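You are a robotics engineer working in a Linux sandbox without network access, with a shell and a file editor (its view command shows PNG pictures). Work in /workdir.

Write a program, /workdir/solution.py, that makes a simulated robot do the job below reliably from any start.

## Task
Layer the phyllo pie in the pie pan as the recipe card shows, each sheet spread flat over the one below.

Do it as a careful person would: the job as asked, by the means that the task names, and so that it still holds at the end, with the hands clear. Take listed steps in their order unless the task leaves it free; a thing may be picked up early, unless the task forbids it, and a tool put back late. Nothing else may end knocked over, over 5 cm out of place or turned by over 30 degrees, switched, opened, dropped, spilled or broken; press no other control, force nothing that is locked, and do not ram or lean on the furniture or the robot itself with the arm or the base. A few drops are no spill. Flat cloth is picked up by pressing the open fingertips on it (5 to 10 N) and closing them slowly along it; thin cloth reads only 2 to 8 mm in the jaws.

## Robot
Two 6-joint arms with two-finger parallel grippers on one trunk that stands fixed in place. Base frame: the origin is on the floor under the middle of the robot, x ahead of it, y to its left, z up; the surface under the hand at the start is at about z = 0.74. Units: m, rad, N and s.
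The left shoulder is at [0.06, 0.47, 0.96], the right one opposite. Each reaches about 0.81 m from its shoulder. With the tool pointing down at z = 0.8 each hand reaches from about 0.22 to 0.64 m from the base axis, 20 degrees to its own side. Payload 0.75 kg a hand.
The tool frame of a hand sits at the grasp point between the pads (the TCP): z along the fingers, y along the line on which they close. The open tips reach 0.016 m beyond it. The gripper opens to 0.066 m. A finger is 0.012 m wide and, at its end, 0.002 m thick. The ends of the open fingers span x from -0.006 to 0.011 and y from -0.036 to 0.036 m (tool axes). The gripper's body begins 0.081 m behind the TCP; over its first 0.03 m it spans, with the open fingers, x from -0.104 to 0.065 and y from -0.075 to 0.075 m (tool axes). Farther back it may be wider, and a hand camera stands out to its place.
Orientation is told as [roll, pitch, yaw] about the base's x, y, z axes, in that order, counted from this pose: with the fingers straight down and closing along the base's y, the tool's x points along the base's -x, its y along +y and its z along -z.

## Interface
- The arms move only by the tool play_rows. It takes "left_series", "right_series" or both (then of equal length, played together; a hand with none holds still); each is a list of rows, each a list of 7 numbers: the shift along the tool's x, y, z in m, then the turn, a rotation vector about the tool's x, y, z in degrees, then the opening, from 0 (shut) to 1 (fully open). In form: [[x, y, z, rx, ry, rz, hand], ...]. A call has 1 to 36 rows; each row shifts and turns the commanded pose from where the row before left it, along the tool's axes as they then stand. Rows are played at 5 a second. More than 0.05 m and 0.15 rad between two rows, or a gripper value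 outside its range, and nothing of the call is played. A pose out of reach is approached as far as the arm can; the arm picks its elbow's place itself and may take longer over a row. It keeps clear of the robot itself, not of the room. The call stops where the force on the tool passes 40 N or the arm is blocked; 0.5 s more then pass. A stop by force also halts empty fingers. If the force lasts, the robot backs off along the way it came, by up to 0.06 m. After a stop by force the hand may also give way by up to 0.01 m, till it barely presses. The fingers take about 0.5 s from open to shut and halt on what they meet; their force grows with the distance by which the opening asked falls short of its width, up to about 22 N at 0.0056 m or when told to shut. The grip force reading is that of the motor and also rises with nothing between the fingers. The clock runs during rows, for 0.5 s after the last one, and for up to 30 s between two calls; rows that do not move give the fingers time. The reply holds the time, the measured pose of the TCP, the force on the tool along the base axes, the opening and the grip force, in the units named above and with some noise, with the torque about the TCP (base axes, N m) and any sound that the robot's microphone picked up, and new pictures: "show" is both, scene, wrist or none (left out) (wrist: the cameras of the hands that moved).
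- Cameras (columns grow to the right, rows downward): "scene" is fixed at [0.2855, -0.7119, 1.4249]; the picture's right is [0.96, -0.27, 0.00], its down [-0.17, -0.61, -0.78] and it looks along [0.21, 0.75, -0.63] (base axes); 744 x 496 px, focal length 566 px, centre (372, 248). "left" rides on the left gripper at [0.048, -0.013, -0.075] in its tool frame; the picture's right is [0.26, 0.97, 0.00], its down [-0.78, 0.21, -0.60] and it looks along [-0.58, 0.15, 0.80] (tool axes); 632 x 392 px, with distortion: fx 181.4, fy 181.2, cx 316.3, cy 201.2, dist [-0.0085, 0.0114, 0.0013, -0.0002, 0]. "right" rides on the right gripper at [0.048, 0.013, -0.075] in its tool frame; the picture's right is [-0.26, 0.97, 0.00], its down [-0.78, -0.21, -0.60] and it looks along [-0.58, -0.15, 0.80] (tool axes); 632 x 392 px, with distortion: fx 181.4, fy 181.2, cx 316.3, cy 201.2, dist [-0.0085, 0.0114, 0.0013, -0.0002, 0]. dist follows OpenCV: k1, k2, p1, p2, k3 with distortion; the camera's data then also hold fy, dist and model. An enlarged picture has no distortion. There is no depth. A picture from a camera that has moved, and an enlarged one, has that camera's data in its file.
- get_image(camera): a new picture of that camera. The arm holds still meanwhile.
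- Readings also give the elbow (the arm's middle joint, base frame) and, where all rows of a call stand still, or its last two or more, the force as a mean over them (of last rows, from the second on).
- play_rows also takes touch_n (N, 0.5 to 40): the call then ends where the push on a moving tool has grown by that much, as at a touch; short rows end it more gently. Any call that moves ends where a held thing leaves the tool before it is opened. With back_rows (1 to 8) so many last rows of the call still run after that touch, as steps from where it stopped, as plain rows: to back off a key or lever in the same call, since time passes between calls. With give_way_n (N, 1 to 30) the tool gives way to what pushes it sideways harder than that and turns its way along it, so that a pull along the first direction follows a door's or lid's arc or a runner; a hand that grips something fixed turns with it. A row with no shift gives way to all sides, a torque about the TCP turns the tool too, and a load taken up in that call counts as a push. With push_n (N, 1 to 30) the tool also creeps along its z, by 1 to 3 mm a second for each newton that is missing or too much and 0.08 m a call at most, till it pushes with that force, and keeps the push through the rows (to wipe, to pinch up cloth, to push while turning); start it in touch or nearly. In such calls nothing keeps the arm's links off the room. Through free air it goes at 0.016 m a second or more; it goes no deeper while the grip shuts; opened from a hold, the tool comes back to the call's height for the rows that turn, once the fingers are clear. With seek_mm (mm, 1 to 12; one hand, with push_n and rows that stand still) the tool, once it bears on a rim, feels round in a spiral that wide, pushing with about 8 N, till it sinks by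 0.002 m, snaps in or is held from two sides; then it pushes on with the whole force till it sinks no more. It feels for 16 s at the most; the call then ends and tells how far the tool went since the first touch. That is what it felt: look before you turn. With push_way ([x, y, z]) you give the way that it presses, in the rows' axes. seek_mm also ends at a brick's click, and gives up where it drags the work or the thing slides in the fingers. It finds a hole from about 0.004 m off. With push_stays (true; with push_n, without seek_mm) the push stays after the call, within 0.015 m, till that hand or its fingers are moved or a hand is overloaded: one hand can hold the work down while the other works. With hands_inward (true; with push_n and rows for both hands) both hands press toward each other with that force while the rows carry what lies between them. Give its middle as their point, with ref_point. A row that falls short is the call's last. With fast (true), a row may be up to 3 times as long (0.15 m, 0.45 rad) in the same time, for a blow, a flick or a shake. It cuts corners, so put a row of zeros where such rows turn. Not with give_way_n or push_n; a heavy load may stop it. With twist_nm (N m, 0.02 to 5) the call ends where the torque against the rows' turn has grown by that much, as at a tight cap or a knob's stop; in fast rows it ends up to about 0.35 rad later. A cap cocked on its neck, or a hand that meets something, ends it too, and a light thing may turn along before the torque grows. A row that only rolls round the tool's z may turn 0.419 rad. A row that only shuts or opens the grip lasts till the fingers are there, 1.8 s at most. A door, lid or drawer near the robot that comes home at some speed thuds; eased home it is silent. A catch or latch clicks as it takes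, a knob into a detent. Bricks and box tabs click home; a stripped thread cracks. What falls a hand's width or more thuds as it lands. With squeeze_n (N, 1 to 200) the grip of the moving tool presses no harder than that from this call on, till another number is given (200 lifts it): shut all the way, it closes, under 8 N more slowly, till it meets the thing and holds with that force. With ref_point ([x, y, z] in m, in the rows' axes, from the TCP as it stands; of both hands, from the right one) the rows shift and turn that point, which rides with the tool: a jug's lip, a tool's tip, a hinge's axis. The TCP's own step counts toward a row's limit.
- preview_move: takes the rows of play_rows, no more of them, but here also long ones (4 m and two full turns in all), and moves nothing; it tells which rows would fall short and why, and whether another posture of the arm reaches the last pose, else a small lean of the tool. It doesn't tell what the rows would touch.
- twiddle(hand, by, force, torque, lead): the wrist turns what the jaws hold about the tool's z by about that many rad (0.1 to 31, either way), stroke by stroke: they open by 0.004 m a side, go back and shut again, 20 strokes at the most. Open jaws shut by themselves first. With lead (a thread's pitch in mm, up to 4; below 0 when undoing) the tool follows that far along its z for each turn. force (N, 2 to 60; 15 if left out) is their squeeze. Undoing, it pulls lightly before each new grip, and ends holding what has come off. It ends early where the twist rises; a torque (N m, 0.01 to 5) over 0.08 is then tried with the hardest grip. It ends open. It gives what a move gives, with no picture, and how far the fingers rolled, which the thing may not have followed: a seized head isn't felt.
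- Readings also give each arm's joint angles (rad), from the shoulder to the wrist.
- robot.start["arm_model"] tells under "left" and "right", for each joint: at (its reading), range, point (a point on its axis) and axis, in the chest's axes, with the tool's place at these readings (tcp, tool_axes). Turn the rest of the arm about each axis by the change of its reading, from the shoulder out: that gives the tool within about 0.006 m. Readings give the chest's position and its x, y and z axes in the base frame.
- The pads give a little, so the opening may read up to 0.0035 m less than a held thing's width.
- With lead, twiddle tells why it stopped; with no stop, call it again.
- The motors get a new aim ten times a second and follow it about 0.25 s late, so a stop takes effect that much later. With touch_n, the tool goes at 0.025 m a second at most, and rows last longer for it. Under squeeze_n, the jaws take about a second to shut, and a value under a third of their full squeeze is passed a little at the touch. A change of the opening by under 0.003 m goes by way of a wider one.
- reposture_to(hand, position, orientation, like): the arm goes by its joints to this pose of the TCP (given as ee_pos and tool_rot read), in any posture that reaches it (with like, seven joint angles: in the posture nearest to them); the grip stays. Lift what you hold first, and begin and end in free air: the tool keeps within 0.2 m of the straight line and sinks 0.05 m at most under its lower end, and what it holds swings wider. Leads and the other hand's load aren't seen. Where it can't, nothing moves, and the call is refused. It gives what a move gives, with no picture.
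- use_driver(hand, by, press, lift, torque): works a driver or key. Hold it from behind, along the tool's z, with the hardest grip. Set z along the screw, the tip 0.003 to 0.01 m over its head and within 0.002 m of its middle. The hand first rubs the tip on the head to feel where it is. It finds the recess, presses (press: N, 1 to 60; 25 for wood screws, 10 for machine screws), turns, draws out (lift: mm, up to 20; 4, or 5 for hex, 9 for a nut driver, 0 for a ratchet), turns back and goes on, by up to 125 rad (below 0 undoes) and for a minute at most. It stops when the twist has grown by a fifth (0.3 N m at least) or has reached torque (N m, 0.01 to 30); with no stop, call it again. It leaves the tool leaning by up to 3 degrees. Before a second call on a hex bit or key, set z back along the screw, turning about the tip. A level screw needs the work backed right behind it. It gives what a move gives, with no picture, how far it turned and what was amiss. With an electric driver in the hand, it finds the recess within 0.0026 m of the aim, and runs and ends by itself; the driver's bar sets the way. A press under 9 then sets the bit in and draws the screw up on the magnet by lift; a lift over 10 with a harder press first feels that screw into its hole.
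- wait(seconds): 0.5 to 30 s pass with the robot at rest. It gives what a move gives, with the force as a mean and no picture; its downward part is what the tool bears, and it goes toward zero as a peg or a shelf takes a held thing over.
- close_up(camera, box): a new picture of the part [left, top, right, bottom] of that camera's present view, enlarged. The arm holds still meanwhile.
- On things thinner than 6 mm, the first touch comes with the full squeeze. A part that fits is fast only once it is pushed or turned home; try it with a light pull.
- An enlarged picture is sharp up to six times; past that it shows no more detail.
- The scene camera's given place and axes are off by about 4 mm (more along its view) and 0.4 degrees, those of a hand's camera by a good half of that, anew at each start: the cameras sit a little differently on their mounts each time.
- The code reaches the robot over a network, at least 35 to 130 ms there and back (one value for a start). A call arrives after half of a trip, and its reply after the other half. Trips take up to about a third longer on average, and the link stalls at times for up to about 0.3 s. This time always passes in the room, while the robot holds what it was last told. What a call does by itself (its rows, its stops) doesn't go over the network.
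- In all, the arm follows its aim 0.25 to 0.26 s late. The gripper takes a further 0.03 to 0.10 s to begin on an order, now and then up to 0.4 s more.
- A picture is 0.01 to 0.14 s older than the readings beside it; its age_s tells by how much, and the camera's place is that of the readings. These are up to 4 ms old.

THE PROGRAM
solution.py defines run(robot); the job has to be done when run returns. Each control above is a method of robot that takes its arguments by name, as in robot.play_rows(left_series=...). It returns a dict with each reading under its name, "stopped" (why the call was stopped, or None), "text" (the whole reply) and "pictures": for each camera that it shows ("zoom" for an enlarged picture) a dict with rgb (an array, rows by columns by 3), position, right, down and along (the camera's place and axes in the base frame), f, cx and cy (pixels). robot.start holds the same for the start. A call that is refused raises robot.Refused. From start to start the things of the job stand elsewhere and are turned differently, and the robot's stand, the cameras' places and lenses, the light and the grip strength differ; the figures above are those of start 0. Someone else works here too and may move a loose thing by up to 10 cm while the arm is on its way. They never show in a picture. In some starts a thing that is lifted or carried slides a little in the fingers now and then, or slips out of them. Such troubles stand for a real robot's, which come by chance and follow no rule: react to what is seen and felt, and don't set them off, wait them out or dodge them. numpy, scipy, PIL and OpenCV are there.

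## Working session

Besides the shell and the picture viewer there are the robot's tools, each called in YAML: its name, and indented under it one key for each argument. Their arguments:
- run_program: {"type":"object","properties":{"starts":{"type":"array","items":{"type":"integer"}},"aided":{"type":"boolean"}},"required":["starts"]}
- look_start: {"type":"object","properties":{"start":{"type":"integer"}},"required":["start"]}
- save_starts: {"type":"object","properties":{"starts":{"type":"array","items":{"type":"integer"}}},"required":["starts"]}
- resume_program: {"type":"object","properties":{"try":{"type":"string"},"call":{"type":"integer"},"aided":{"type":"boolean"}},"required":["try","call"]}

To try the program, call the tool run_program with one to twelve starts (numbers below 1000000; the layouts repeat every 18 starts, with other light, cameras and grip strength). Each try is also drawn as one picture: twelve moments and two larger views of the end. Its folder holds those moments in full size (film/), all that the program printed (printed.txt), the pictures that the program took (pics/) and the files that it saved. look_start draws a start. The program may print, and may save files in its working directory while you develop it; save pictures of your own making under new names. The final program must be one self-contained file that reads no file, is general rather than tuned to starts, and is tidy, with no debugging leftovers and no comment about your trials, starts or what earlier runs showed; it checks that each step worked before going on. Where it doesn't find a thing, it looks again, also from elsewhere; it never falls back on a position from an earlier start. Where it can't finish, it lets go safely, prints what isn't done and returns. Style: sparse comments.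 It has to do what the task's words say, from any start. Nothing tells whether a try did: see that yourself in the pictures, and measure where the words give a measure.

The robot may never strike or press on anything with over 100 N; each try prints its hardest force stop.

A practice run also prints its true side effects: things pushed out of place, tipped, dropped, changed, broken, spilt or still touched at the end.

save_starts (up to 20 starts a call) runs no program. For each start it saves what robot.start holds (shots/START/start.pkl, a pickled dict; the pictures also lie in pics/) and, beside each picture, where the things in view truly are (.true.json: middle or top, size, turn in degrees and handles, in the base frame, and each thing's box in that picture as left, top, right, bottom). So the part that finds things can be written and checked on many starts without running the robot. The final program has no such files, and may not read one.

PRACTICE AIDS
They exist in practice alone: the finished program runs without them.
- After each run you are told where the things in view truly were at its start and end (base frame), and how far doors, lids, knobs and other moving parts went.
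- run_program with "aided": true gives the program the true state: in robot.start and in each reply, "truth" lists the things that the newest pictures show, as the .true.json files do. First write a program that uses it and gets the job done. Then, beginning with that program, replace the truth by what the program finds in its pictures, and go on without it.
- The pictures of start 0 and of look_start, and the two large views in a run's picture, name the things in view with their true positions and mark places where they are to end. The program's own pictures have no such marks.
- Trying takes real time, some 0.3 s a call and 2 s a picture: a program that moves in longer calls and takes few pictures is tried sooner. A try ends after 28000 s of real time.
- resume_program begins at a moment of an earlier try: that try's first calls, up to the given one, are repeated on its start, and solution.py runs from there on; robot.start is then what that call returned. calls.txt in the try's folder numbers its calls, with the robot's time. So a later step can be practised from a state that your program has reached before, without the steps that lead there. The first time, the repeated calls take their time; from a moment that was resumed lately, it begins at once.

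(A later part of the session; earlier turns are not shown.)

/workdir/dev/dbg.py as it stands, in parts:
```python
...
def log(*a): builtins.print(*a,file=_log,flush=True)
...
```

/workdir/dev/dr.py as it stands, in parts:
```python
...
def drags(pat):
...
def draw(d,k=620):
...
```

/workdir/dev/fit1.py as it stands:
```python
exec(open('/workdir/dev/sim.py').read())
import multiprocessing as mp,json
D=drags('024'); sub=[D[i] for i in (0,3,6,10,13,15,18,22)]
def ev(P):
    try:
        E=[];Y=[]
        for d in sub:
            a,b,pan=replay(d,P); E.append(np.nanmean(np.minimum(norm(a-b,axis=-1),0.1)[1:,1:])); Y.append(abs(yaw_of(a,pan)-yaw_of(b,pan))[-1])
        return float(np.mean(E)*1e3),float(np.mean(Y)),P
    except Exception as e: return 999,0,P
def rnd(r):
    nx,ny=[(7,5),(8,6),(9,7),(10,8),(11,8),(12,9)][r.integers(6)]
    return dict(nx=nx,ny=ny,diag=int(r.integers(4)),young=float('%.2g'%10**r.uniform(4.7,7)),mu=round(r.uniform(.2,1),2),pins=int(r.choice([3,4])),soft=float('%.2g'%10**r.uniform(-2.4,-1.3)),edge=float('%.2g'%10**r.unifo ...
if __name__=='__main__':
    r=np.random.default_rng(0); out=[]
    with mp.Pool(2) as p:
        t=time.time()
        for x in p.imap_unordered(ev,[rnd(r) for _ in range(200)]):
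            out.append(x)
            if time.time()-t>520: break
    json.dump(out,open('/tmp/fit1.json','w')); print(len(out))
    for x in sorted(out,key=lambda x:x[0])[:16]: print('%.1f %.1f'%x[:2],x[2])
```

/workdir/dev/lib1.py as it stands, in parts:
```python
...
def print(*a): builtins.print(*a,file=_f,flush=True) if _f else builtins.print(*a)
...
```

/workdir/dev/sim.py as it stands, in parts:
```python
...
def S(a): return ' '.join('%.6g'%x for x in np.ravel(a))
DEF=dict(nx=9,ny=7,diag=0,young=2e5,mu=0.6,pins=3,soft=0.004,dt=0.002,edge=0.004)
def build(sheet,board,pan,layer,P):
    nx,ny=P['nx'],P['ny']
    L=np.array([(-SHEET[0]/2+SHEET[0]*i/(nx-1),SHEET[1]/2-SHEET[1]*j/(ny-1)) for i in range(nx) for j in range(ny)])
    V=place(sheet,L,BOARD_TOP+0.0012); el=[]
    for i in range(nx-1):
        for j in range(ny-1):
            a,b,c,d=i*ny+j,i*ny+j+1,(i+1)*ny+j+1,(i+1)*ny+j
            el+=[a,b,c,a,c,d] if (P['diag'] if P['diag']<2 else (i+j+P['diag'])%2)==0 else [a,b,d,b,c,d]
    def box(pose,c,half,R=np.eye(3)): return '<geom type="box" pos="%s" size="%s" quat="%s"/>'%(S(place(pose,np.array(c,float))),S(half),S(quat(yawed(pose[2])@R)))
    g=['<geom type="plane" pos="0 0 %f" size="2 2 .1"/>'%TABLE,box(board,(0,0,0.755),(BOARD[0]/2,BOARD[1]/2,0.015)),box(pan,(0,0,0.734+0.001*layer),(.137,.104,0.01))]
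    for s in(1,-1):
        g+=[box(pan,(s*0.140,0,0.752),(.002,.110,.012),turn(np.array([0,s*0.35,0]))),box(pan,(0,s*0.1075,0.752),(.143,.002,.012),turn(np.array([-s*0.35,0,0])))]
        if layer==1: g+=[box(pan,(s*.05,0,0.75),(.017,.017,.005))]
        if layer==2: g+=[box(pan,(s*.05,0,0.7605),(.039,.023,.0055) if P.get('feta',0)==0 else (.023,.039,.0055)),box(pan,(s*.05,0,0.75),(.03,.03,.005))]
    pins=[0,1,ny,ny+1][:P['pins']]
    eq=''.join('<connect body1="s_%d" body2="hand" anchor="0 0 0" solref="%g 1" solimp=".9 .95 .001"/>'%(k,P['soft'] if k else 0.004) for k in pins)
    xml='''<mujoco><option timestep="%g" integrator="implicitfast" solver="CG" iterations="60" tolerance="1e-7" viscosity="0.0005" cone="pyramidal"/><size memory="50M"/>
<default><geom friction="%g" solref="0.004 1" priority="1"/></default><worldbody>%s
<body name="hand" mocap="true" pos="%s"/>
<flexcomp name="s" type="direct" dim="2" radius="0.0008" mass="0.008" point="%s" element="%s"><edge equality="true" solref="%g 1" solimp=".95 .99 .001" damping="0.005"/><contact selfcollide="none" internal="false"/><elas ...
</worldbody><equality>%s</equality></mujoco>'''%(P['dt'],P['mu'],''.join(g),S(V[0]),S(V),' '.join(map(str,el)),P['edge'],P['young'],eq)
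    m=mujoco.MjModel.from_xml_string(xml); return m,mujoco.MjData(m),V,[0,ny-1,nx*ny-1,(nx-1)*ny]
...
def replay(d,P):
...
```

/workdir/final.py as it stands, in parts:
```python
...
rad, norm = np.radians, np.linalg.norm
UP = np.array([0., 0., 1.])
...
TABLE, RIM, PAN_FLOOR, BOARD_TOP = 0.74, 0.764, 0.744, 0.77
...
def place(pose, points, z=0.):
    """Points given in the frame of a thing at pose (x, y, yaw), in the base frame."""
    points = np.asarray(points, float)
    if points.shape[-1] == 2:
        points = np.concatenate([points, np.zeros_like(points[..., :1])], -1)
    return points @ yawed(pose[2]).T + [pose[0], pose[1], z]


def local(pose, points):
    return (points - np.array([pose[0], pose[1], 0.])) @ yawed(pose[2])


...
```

```bash
cd /workdir && cat > /tmp/t.py <<'E'
exec(open('/workdir/dev/sim.py').read())
np.set_printoptions(precision=0)
D=drags('024')
for d in (D[3],D[15],D[17]):
  print(d['n'],d['i'])
  for P in [None,dict(nx=11,ny=8,diag=2,young=1.7e6,mu=.77),dict(nx=11,ny=8,diag=0,young=1.7e6,mu=.4)]:
    a,b,pan=replay(d,P or {}); X=b if P is None else a
    print(P)
    for K in X: print('  ',*['%4d %4d %4d |'%tuple((local(pan,k)-TABLE*UP)*1e3) for k in K],'AC %d BD %d AB %d AD %d'%tuple(norm(K[i]-K[j])*1e3 for i,j in((0,2),(1,3),(0,1),(0,3))))
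E
python /tmp/t.py
```

```text
38 0
None
    -55 -169   62 | -122 -324   27 |  104 -412   31 |  167 -246   30 | AC 292 BD 300 AB 172 AD 239
     50 -156  120 |  -60 -241   32 |  108 -415   31 |  209 -276    2 | AC 279 BD 272 AB 165 AD 230
    108 -107  171 |    1 -135   37 |  129 -339   31 |  232 -201   34 | AC 271 BD 240 AB 174 AD 206
    107   13  154 |   20   11    9 |  128 -196    0 |  236  -74   25 | AC 260 BD 232 AB 168 AD 202
     -6   45  149 |  -52  -53   11 |  183  -64   23 |  166  111    8 | AC 251 BD 275 AB 176 AD 232
    -80   72   86 | -102  -87   11 |  138  -82   12 |  129   95    4 | AC 278 BD 294 AB 177 AD 226
   -101   88   46 | -125  -78    4 |  116 -101    4 |  131   77    4 | AC 291 BD 300 AB 172 AD 237
{'nx': 11, 'ny': 8, 'diag': 2, 'young': 1700000.0, 'mu': 0.77}
    -59 -166   56 | -123 -327   25 |  103 -411   30 |  164 -244   30 | AC 295 BD 299 AB 176 AD 239
     57 -151  119 |  -69 -213   28 |   71 -411   30 |  212 -304   15 | AC 275 BD 296 AB 167 AD 242
    117 -105  172 |   -4 -137   50 |  136 -331   30 |  280 -231   45 | AC 267 BD 299 AB 175 AD 242
    110   13  156 |   26  -62   19 |  232 -182    0 |  296  -17    6 | AC 278 BD 273 AB 178 AD 240
     -4   49  149 |  -24  -61   11 |  216  -69    0 |  196  106   22 | AC 291 BD 277 AB 178 AD 244
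    -78   74   85 |  -23  -75    4 |  205    9    0 |  130  162    0 | AC 303 BD 283 AB 179 AD 242
    -98   91   42 |  -20  -66    4 |  201   37    0 |  121  188   22 | AC 307 BD 292 AB 180 AD 241
{'nx': 11, 'ny': 8, 'diag': 0, 'young': 1700000.0, 'mu': 0.4}
    -59 -166   56 | -123 -328   26 |  103 -411   30 |  164 -244   29 | AC 295 BD 299 AB 176 AD 239
     57 -151  119 |  -66 -229   32 |   92 -411   30 |  217 -288    0 | AC 277 BD 291 AB 169 AD 242
    117 -105  172 |    3 -141   40 |  131 -344   30 |  262 -225   23 | AC 278 BD 273 AB 178 AD 240
    110   13  156 |   31  -91   48 |  255 -164    0 |  314    0   25 | AC 277 BD 298 AB 171 AD 242
     -4   49  149 |   27  -44    5 |  243   42    0 |  137  184   12 | AC 289 BD 254 AB 175 AD 239
    -77   73   85 |   -3  -58    4 |  211   51    7 |  108  187    0 | AC 300 BD 269 AB 171 AD 233
    -97   92   43 |  -13  -60    5 |  200   49   18 |  102  192   10 | AC 301 BD 277 AB 178 AD 226
47 0
None
   -106 -238   58 |  -74 -407   26 |  162 -353   31 |  122 -180   30 | AC 294 BD 300 AB 175 AD 238
    -13 -157  105 |  -62 -304   32 |  173 -361   30 |  201 -189    0 | AC 286 BD 290 AB 172 AD 241
     89 -134  173 |   23 -219   32 |  237 -296    0 |  268 -136   51 | AC 279 BD 259 AB 177 AD 216
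     88    0  158 |   18  -46   21 |  206 -190    0 |  276  -41   58 | AC 274 BD 261 AB 160 AD 217
    -15   47  151 |  -13  -91   41 |  201  -20    0 |  149  147   10 | AC 272 BD 291 AB 177 AD 238
    -90   66   88 |  -94  -54    4 |  141  -55   16 |  129  113   27 | AC 272 BD 281 AB 147 AD 233
   -112   83   48 |  -67  -71    4 |  147    4   34 |   98  164    9 | AC 271 BD 289 AB 167 AD 229
{'nx': 11, 'ny': 8, 'diag': 2, 'young': 1700000.0, 'mu': 0.77}
   -109 -239   56 |  -73 -409   25 |  161 -353   30 |  121 -180   30 | AC 295 BD 299 AB 176 AD 239
    -11 -147  109 |  -94 -271   31 |  124 -376   30 |  197 -216   12 | AC 278 BD 297 AB 168 AD 241
     93 -126  179 |  -13 -144   47 |  131 -336   30 |  271 -238   58 | AC 259 BD 299 AB 170 AD 241
     92    1  157 |    7  -71   29 |  212 -197    0 |  301  -55   51 | AC 280 BD 295 AB 170 AD 241
    -11   51  150 |  -45  -57   14 |  196  -77    0 |  173   99    0 | AC 286 BD 269 AB 177 AD 242
    -85   71   86 |  -30  -77    4 |  198    5    0 |  133  106    0 | AC 303 BD 246 AB 177 AD 237
   -105   88   43 |  -28  -67    4 |  194   27   13 |  113  105    0 | AC 307 BD 224 AB 178 AD 223
{'nx': 11, 'ny': 8, 'diag': 0, 'young': 1700000.0, 'mu': 0.4}
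   -109 -239   56 |  -73 -409   26 |  162 -353   30 |  120 -180   30 | AC 296 BD 300 AB 176 AD 239
    -11 -147  109 |  -88 -277   32 |  133 -373   30 |  194 -209    1 | AC 280 BD 293 AB 170 AD 241
     93 -126  179 |  -10 -161   49 |  159 -330   30 |  283 -218   60 | AC 260 BD 298 AB 170 AD 241
     92    2  157 |   27  -85   29 |  252 -167    1 |  303   -4   40 | AC 281 BD 287 AB 168 AD 241
    -11   51  150 |   13  -64   19 |  232   25    0 |  141  177   17 | AC 288 BD 273 AB 176 AD 239
    -85   70   85 |  -16  -69    4 |  205   29    4 |  118  179    5 | AC 304 BD 283 AB 176 AD 244
   -103   88   42 |  -15  -62    4 |  199   49   15 |  102  187   15 | AC 306 BD 277 AB 178 AD 230
48 1
None
    -71 -186   59 | -104 -352   31 |  136 -386   30 |  161 -210   30 | AC 289 BD 300 AB 171 AD 235
     36 -159  111 |  -20 -301   31 |  204 -365    0 |  249 -192    0 | AC 288 BD 291 AB 173 AD 242
    109 -114  167 |   10 -197   45 |  201 -327    0 |  294 -181   30 | AC 285 BD 284 AB 177 AD 239
    106   21  158 |    7  -25   25 |  182 -180    0 |  274  -61   64 | AC 267 BD 271 AB 172 AD 208
     -8   55  155 | -103  -72   81 |  103 -106    4 |  139   69    5 | AC 248 BD 290 AB 175 AD 210
    -86   70   94 | -132  -95   50 |  102 -106    4 |  104   68    5 | AC 273 BD 291 AB 177 AD 211
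   -111   86   54 | -138  -88   36 |   98 -107   11 |  113   66    5 | AC 288 BD 296 AB 177 AD 231
{'nx': 11, 'ny': 8, 'diag': 2, 'young': 1700000.0, 'mu': 0.77}
    -76 -186   60 | -103 -355   25 |  136 -385   27 |  157 -208   30 | AC 293 BD 299 AB 174 AD 237
     35 -153  116 |  -66 -252   31 |  130 -394   28 |  225 -247    0 | AC 273 BD 293 AB 164 AD 241
    109 -109  172 |    1 -167   49 |  182 -321   11 |  299 -198   49 | AC 276 BD 299 AB 174 AD 243
    108   25  164 |    9  -60   43 |  211 -184    0 |  292  -27   15 | AC 285 BD 286 AB 178 AD 242
     -6   60  160 |  -64  -86   79 |  165 -100    3 |  163   76    0 | AC 282 BD 291 AB 178 AD 233
    -80   73   97 |  -76  -71    5 |  165  -71    0 |  143  103    0 | AC 301 BD 281 AB 171 AD 245
   -102   89   53 |  -70  -77    5 |  168  -47    0 |  140  126   23 | AC 308 BD 294 AB 176 AD 247
{'nx': 11, 'ny': 8, 'diag': 0, 'young': 1700000.0, 'mu': 0.4}
    -76 -186   60 | -104 -355   26 |  135 -385   30 |  157 -209   30 | AC 293 BD 299 AB 175 AD 237
     35 -153  116 |  -64 -251   31 |  130 -394   25 |  225 -245    1 | AC 274 BD 291 AB 163 AD 240
    109 -109  172 |    5 -179   52 |  199 -308    0 |  303 -175   44 | AC 278 BD 298 AB 173 AD 241
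    108   25  164 |    6  -68   51 |  215 -178    0 |  293  -20   17 | AC 282 BD 293 AB 178 AD 241
     -6   60  160 |  -44  -45   34 |  174 -111    6 |  163   65    0 | AC 292 BD 239 AB 169 AD 233
    -84   74   98 |  -72  -70    5 |  168  -56   25 |  138   90    0 | AC 294 BD 265 AB 173 AD 243
   -106   91   54 |  -61  -73    5 |  172  -15    0 |  138   96    0 | AC 303 BD 262 AB 178 AD 250
```

```bash
cd /workdir && python - <<'E'
s=open('dev/sim.py').read()
old=s[s.index("        g+=[box(pan,(s*0.140"):s.index("        if layer==1")]
new='''        for z,dx in((0.7595,0.),(0.754,-.002),(0.748,-.004)):
            a,b=.141+dx,.1085+dx
            for u,v in(((s*a,-b),(s*a,b)),((-a,s*b),(a,s*b))): g+=['<geom type="capsule" size=".0045" fromto="%s" friction="%g"/>'%(S(place(pan,[u,v],z)),P['mu2'])]
'''
s=s.replace(old,new).replace("edge=0.004)","edge=0.004,mu2=0.3,rad=0.001)").replace('radius="0.0008"','radius="%g"').replace("S(V[0]),S(V)","S(V[0]),P['rad'],S(V)").replace("BOARD_TOP+0.0012","BOARD_TOP+P['rad']")
open('dev/sim.py','w').write(s)
E
sed -i "s/for d in (D\[3\],D\[15\],D\[17\])/for d in (D[3],D[17])/; s/for P in \[None,/for P in [/" /tmp/t.py; python /tmp/t.py
```

```text
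38 0
{'nx': 11, 'ny': 8, 'diag': 2, 'young': 1700000.0, 'mu': 0.77}
    -59 -166   56 | -123 -327   25 |  102 -411   30 |  164 -244   30 | AC 295 BD 299 AB 176 AD 239
     57 -151  119 |  -69 -213   29 |   71 -411   31 |  213 -305   18 | AC 275 BD 297 AB 167 AD 242
    117 -105  172 |   -4 -137   50 |  136 -331   31 |  280 -231   45 | AC 267 BD 299 AB 175 AD 242
    110   13  156 |   25  -58   20 |  228 -181    1 |  299  -19    9 | AC 276 BD 276 AB 176 AD 241
     -4   50  149 |  -47  -68   23 |  193  -88    0 |  189   89    5 | AC 283 BD 285 AB 178 AD 244
    -79   76   86 |  -39  -76    4 |  195  -12    0 |  134  149    8 | AC 301 BD 285 AB 177 AD 239
   -101   93   43 |  -26  -62    4 |  194   38    9 |  113  191    0 | AC 303 BD 290 AB 177 AD 239
{'nx': 11, 'ny': 8, 'diag': 0, 'young': 1700000.0, 'mu': 0.4}
    -59 -166   56 | -123 -328   26 |  103 -411   30 |  164 -244   30 | AC 296 BD 300 AB 176 AD 239
     57 -151  119 |  -68 -220   32 |   78 -412   31 |  214 -299   11 | AC 277 BD 294 AB 168 AD 241
    117 -105  172 |   -4 -153   55 |  154 -329   24 |  287 -216   43 | AC 271 BD 298 AB 175 AD 241
    110   13  156 |   34  -90   44 |  260 -158    1 |  316    5   27 | AC 276 BD 298 AB 171 AD 242
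     -4   49  149 |   29  -54   12 |  238   50    0 |  124  187    2 | AC 285 BD 260 AB 175 AD 239
    -72   71   84 |   44  -14    5 |  208  141   11 |   58  234    0 | AC 299 BD 249 AB 165 AD 225
   -102   95   43 |  -35  -63    5 |  168   63    9 |   61  196    0 | AC 275 BD 277 AB 177 AD 197
48 1
{'nx': 11, 'ny': 8, 'diag': 2, 'young': 1700000.0, 'mu': 0.77}
    -76 -186   60 | -104 -355   25 |  135 -385   29 |  157 -209   30 | AC 292 BD 299 AB 174 AD 237
     35 -153  116 |  -66 -252   31 |  130 -394   28 |  225 -247    1 | AC 274 BD 293 AB 164 AD 241
    109 -109  172 |    1 -168   49 |  182 -321   11 |  299 -198   49 | AC 276 BD 299 AB 174 AD 243
    108   25  164 |    2  -70   60 |  208 -178    1 |  294  -25   17 | AC 280 BD 298 AB 176 AD 242
     -5   58  159 |  -33  -32   12 |  203  -72   11 |  185   98   21 | AC 287 BD 254 AB 174 AD 238
    -85   76   98 |  -45  -58    5 |  184   11    2 |   97  157    0 | AC 293 BD 259 AB 168 AD 222
   -109   92   55 |  -33  -61    5 |  183   49    7 |   89  193    0 | AC 299 BD 284 AB 178 AD 230
{'nx': 11, 'ny': 8, 'diag': 0, 'young': 1700000.0, 'mu': 0.4}
    -76 -186   60 | -103 -356   26 |  135 -385   30 |  157 -209   30 | AC 293 BD 300 AB 175 AD 237
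     35 -153  116 |  -64 -251   31 |  130 -394   25 |  225 -245    1 | AC 274 BD 290 AB 163 AD 240
    109 -109  172 |    5 -179   53 |  199 -309    1 |  303 -176   44 | AC 278 BD 298 AB 174 AD 242
    108   25  164 |    7  -68   50 |  215 -181    0 |  298  -27   24 | AC 284 BD 294 AB 178 AD 242
     -6   60  161 |  -17  -33   25 |  211  -24    0 |  154  142   23 | AC 283 BD 246 AB 165 AD 227
    -82   72   97 |  -12  -54    5 |  192   54    6 |   83  169   45 | AC 290 BD 247 AB 172 AD 199
   -106   89   55 |  -25  -60    5 |  190   49   13 |  100  191    0 | AC 302 BD 282 AB 177 AD 237
```

```bash
cd /workdir && python - <<'E'
s=open('dev/fit1.py').read()
s=s.replace("mu=round(r.uniform(.2,1),2)","mu=float('%.2g'%10**r.uniform(-1.1,-.1)),mu2=float('%.2g'%10**r.uniform(-1.3,-.4))").replace("[(7,5),(8,6),(9,7),(10,8),(11,8),(12,9)][r.integers(6)]","[(7,5),(8,6),(9,7),(10,8)][r.integers(4)]").replace("(0,3,6,10,13,15,18,22)","(0,3,6,10,15,17)").replace("r.uniform(4.7,7)","r.uniform(4.5,7)").replace("r.uniform(-2.4,-1.3)","r.uniform(-2.4,-1.7)").replace("r.uniform(-2.4,-1.7)))\n","r.uniform(-2.4,-2)))\n")
open('dev/fit1.py','w').write(s)
E
OMP_NUM_THREADS=1 python dev/fit1.py 2>&1 | grep -v WARN | tail -20
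```

```text
89
63.4 15.9 {'nx': 10, 'ny': 8, 'diag': 3, 'young': 2000000.0, 'mu': 0.76, 'mu2': 0.16, 'pins': 4, 'soft': 0.019, 'edge': 0.0086}
64.6 37.3 {'nx': 7, 'ny': 5, 'diag': 1, 'young': 7700000.0, 'mu': 0.25, 'mu2': 0.12, 'pins': 3, 'soft': 0.011, 'edge': 0.01}
65.9 20.8 {'nx': 8, 'ny': 6, 'diag': 0, 'young': 7100000.0, 'mu': 0.15, 'mu2': 0.051, 'pins': 4, 'soft': 0.0087, 'edge': 0.0047}
66.3 34.8 {'nx': 9, 'ny': 7, 'diag': 2, 'young': 3600000.0, 'mu': 0.2, 'mu2': 0.092, 'pins': 4, 'soft': 0.0062, 'edge': 0.0056}
66.4 14.0 {'nx': 8, 'ny': 6, 'diag': 2, 'young': 97000.0, 'mu': 0.27, 'mu2': 0.15, 'pins': 4, 'soft': 0.0046, 'edge': 0.0098}
66.5 22.1 {'nx': 7, 'ny': 5, 'diag': 1, 'young': 7900000.0, 'mu': 0.67, 'mu2': 0.24, 'pins': 4, 'soft': 0.016, 'edge': 0.005}
67.5 17.4 {'nx': 7, 'ny': 5, 'diag': 2, 'young': 230000.0, 'mu': 0.79, 'mu2': 0.096, 'pins': 3, 'soft': 0.016, 'edge': 0.0084}
67.6 21.6 {'nx': 8, 'ny': 6, 'diag': 0, 'young': 2000000.0, 'mu': 0.24, 'mu2': 0.4, 'pins': 3, 'soft': 0.014, 'edge': 0.0086}
67.6 21.5 {'nx': 8, 'ny': 6, 'diag': 2, 'young': 3600000.0, 'mu': 0.76, 'mu2': 0.29, 'pins': 3, 'soft': 0.019, 'edge': 0.0098}
67.8 18.0 {'nx': 8, 'ny': 6, 'diag': 3, 'young': 9000000.0, 'mu': 0.39, 'mu2': 0.19, 'pins': 4, 'soft': 0.0075, 'edge': 0.0045}
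68.3 16.8 {'nx': 8, 'ny': 6, 'diag': 1, 'young': 1900000.0, 'mu': 0.55, 'mu2': 0.2, 'pins': 3, 'soft': 0.0072, 'edge': 0.0068}
68.5 43.1 {'nx': 9, 'ny': 7, 'diag': 1, 'young': 1900000.0, 'mu': 0.68, 'mu2': 0.064, 'pins': 4, 'soft': 0.013, 'edge': 0.0094}
68.8 54.1 {'nx': 8, 'ny': 6, 'diag': 3, 'young': 7900000.0, 'mu': 0.19, 'mu2': 0.16, 'pins': 4, 'soft': 0.01, 'edge': 0.0087}
69.2 20.0 {'nx': 8, 'ny': 6, 'diag': 3, 'young': 5300000.0, 'mu': 0.34, 'mu2': 0.1, 'pins': 3, 'soft': 0.0057, 'edge': 0.0081}
69.2 12.3 {'nx': 8, 'ny': 6, 'diag': 1, 'young': 130000.0, 'mu': 0.53, 'mu2': 0.17, 'pins': 3, 'soft': 0.0086, 'edge': 0.005}
69.3 22.7 {'nx': 7, 'ny': 5, 'diag': 1, 'young': 2100000.0, 'mu': 0.29, 'mu2': 0.32, 'pins': 4, 'soft': 0.0077, 'edge': 0.0053}
```

```bash
cd /workdir && cat > /tmp/t.py <<'E'
exec(open('/workdir/dev/sim.py').read())
np.set_printoptions(precision=0)
D=drags('024'); ims=[]
def pic(d,X,t):
    e=dict(d); e['rec']=[dict(K=K,tip=K[0]) for K in X]; return lab(draw(e),'                '+t)
for d in (D[3],D[15],D[17]):
  for P in [None,dict(nx=8,ny=6,diag=0,young=7e6,mu=.15,mu2=.05,pins=4),dict(nx=8,ny=6,diag=2,young=1e5,mu=.27,mu2=.15,pins=4),dict(nx=8,ny=6,diag=0,young=1e6,mu=.02,mu2=.02,pins=4)]:
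    a,b,pan=replay(d,P or {}); ims.append(pic(d,a if P else b,'%s'%(P and P['young'])))
mont(ims,4,400)
E
python /tmp/t.py
```

```text
WARNING: Nan, Inf or huge value in QACC at DOF 64. The simulation is unstable. Time = 1.9840.

WARNING: Nan, Inf or huge value in QACC at DOF 23. The simulation is unstable. Time = 3.6940.

WARNING: Nan, Inf or huge value in QACC at DOF 2. The simulation is unstable. Time = 2.3000.
```

View /tmp/m.png

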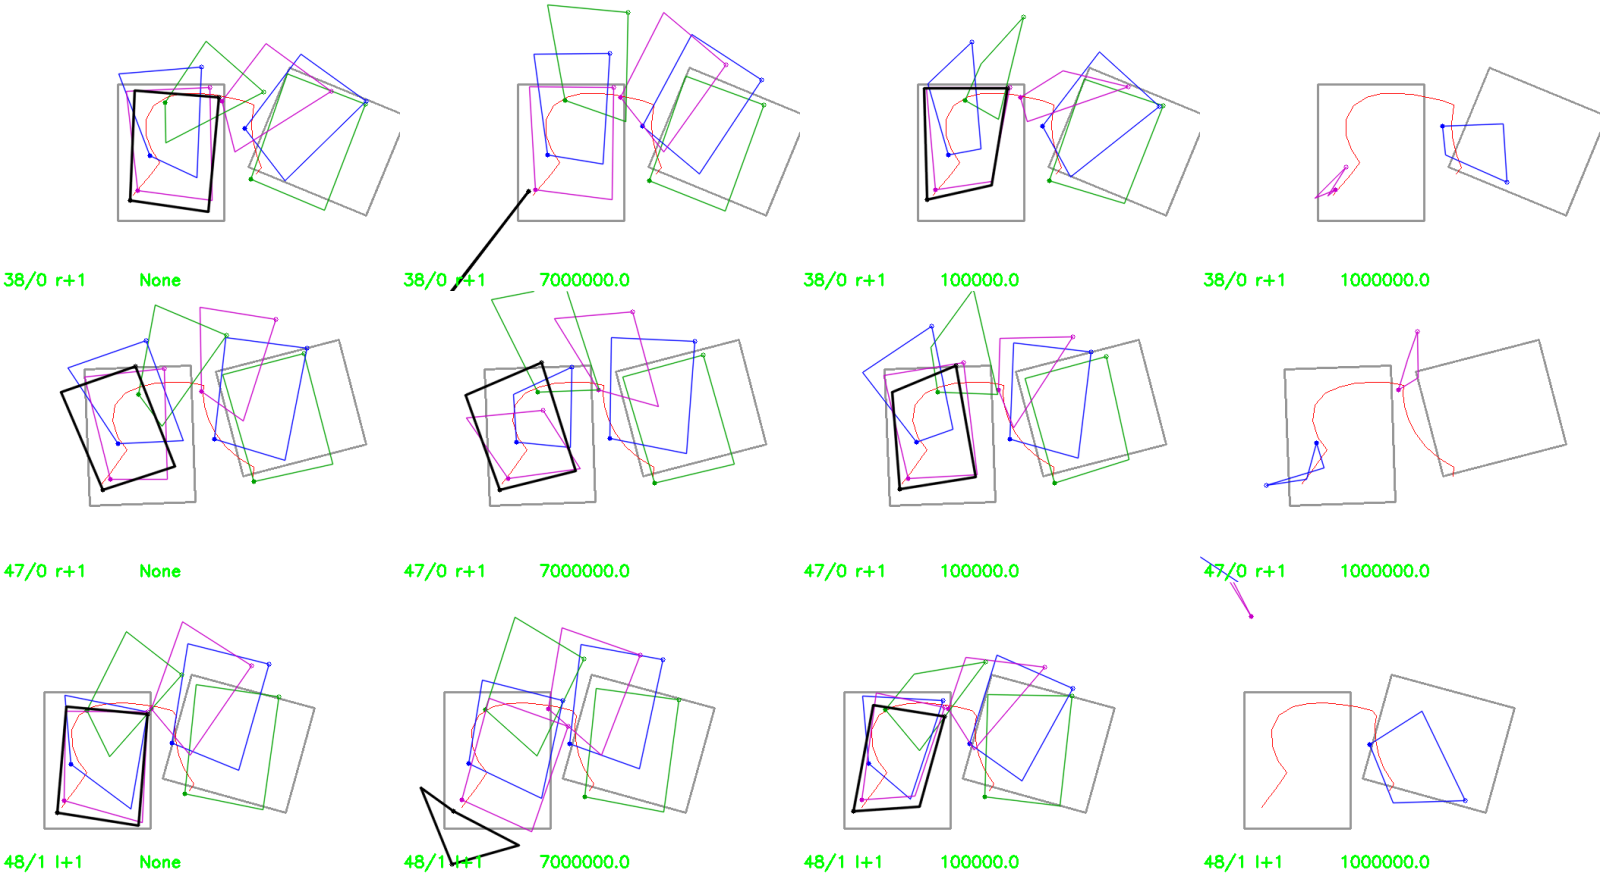

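```bash
cd /workdir && sed -i 's/cone="pyramidal"/cone="elliptic"/' dev/sim.py && python - <<'E'
s=open('dev/fit1.py').read()
a=s.index('def rnd'); b=s.index("if __name__")
s=s[:a]+'''def rnd(r):
    nx,ny=[(7,5),(8,6),(9,7),(10,8)][r.integers(4)]; L=lambda a,b:float('%.2g'%np.exp(r.uniform(np.log(a),np.log(b))))
    return dict(nx=nx,ny=ny,diag=int(r.integers(4)),young=L(1e5,6e6),mu=L(.12,.7),mu2=L(.1,.5),pins=int(r.choice([3,4])),soft=L(.004,.01),edge=L(.004,.01))
'''+s[b:]
s=s.replace("return float(np.mean(E)*1e3),float(np.mean(Y)),P","return float(np.mean(E)*1e3),float(np.mean(Y)),P,(np.mean(E,0)*1e3).round().tolist()").replace("np.nanmean(np.minimum(norm(a-b,axis=-1),0.1)[1:,1:])","np.nanmean(np.minimum(norm(a-b,axis=-1),0.1)[[1,2,3,4,-2,-1],1:],1)").replace("x[2])","*x[2:])")
open('dev/fit1.py','w').write(s)
E
OMP_NUM_THREADS=1 python dev/fit1.py 2>&1 | grep -v 'WARN\|^$' | tail -13
```

```text
64.7 17.0 {'nx': 9, 'ny': 7, 'diag': 0, 'young': 1100000.0, 'mu': 0.31, 'mu2': 0.29, 'pins': 3, 'soft': 0.008, 'edge': 0.0044} [51.0, 75.0, 58.0, 60.0, 77.0, 66.0]
64.7 12.2 {'nx': 7, 'ny': 5, 'diag': 3, 'young': 200000.0, 'mu': 0.5, 'mu2': 0.1, 'pins': 4, 'soft': 0.0056, 'edge': 0.0062} [55.0, 55.0, 83.0, 69.0, 66.0, 60.0]
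64.9 9.5 {'nx': 7, 'ny': 5, 'diag': 0, 'young': 1100000.0, 'mu': 0.17, 'mu2': 0.37, 'pins': 4, 'soft': 0.0099, 'edge': 0.0047} [37.0, 62.0, 89.0, 82.0, 72.0, 48.0]
65.7 10.4 {'nx': 10, 'ny': 8, 'diag': 2, 'young': 1400000.0, 'mu': 0.48, 'mu2': 0.27, 'pins': 3, 'soft': 0.0048, 'edge': 0.0045} [56.0, 81.0, 71.0, 66.0, 64.0, 55.0]
66.2 14.2 {'nx': 7, 'ny': 5, 'diag': 2, 'young': 100000.0, 'mu': 0.47, 'mu2': 0.48, 'pins': 4, 'soft': 0.0054, 'edge': 0.0047} [49.0, 63.0, 84.0, 70.0, 67.0, 66.0]
66.3 15.3 {'nx': 10, 'ny': 8, 'diag': 3, 'young': 3900000.0, 'mu': 0.65, 'mu2': 0.26, 'pins': 3, 'soft': 0.0086, 'edge': 0.0073} [50.0, 80.0, 69.0, 63.0, 64.0, 71.0]
66.6 16.4 {'nx': 10, 'ny': 8, 'diag': 3, 'young': 930000.0, 'mu': 0.62, 'mu2': 0.37, 'pins': 4, 'soft': 0.004, 'edge': 0.0088} [54.0, 80.0, 63.0, 66.0, 70.0, 66.0]
66.6 12.1 {'nx': 8, 'ny': 6, 'diag': 1, 'young': 270000.0, 'mu': 0.51, 'mu2': 0.26, 'pins': 3, 'soft': 0.0062, 'edge': 0.0051} [60.0, 85.0, 69.0, 63.0, 59.0, 63.0]
66.8 10.9 {'nx': 8, 'ny': 6, 'diag': 3, 'young': 130000.0, 'mu': 0.52, 'mu2': 0.18, 'pins': 4, 'soft': 0.0099, 'edge': 0.0082} [56.0, 72.0, 76.0, 69.0, 66.0, 61.0]
66.9 18.1 {'nx': 7, 'ny': 5, 'diag': 0, 'young': 1100000.0, 'mu': 0.41, 'mu2': 0.12, 'pins': 3, 'soft': 0.0077, 'edge': 0.0091} [41.0, 74.0, 70.0, 69.0, 81.0, 66.0]
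67.1 19.5 {'nx': 8, 'ny': 6, 'diag': 2, 'young': 540000.0, 'mu': 0.35, 'mu2': 0.31, 'pins': 3, 'soft': 0.0078, 'edge': 0.0064} [51.0, 79.0, 59.0, 69.0, 78.0, 67.0]
67.2 14.0 {'nx': 9, 'ny': 7, 'diag': 3, 'young': 2800000.0, 'mu': 0.7, 'mu2': 0.18, 'pins': 4, 'soft': 0.0047, 'edge': 0.0057} [48.0, 68.0, 78.0, 79.0, 76.0, 54.0]
67.2 10.4 {'nx': 8, 'ny': 6, 'diag': 0, 'young': 560000.0, 'mu': 0.56, 'mu2': 0.11, 'pins': 3, 'soft': 0.0077, 'edge': 0.0082} [54.0, 78.0, 68.0, 68.0, 85.0, 52.0]
```

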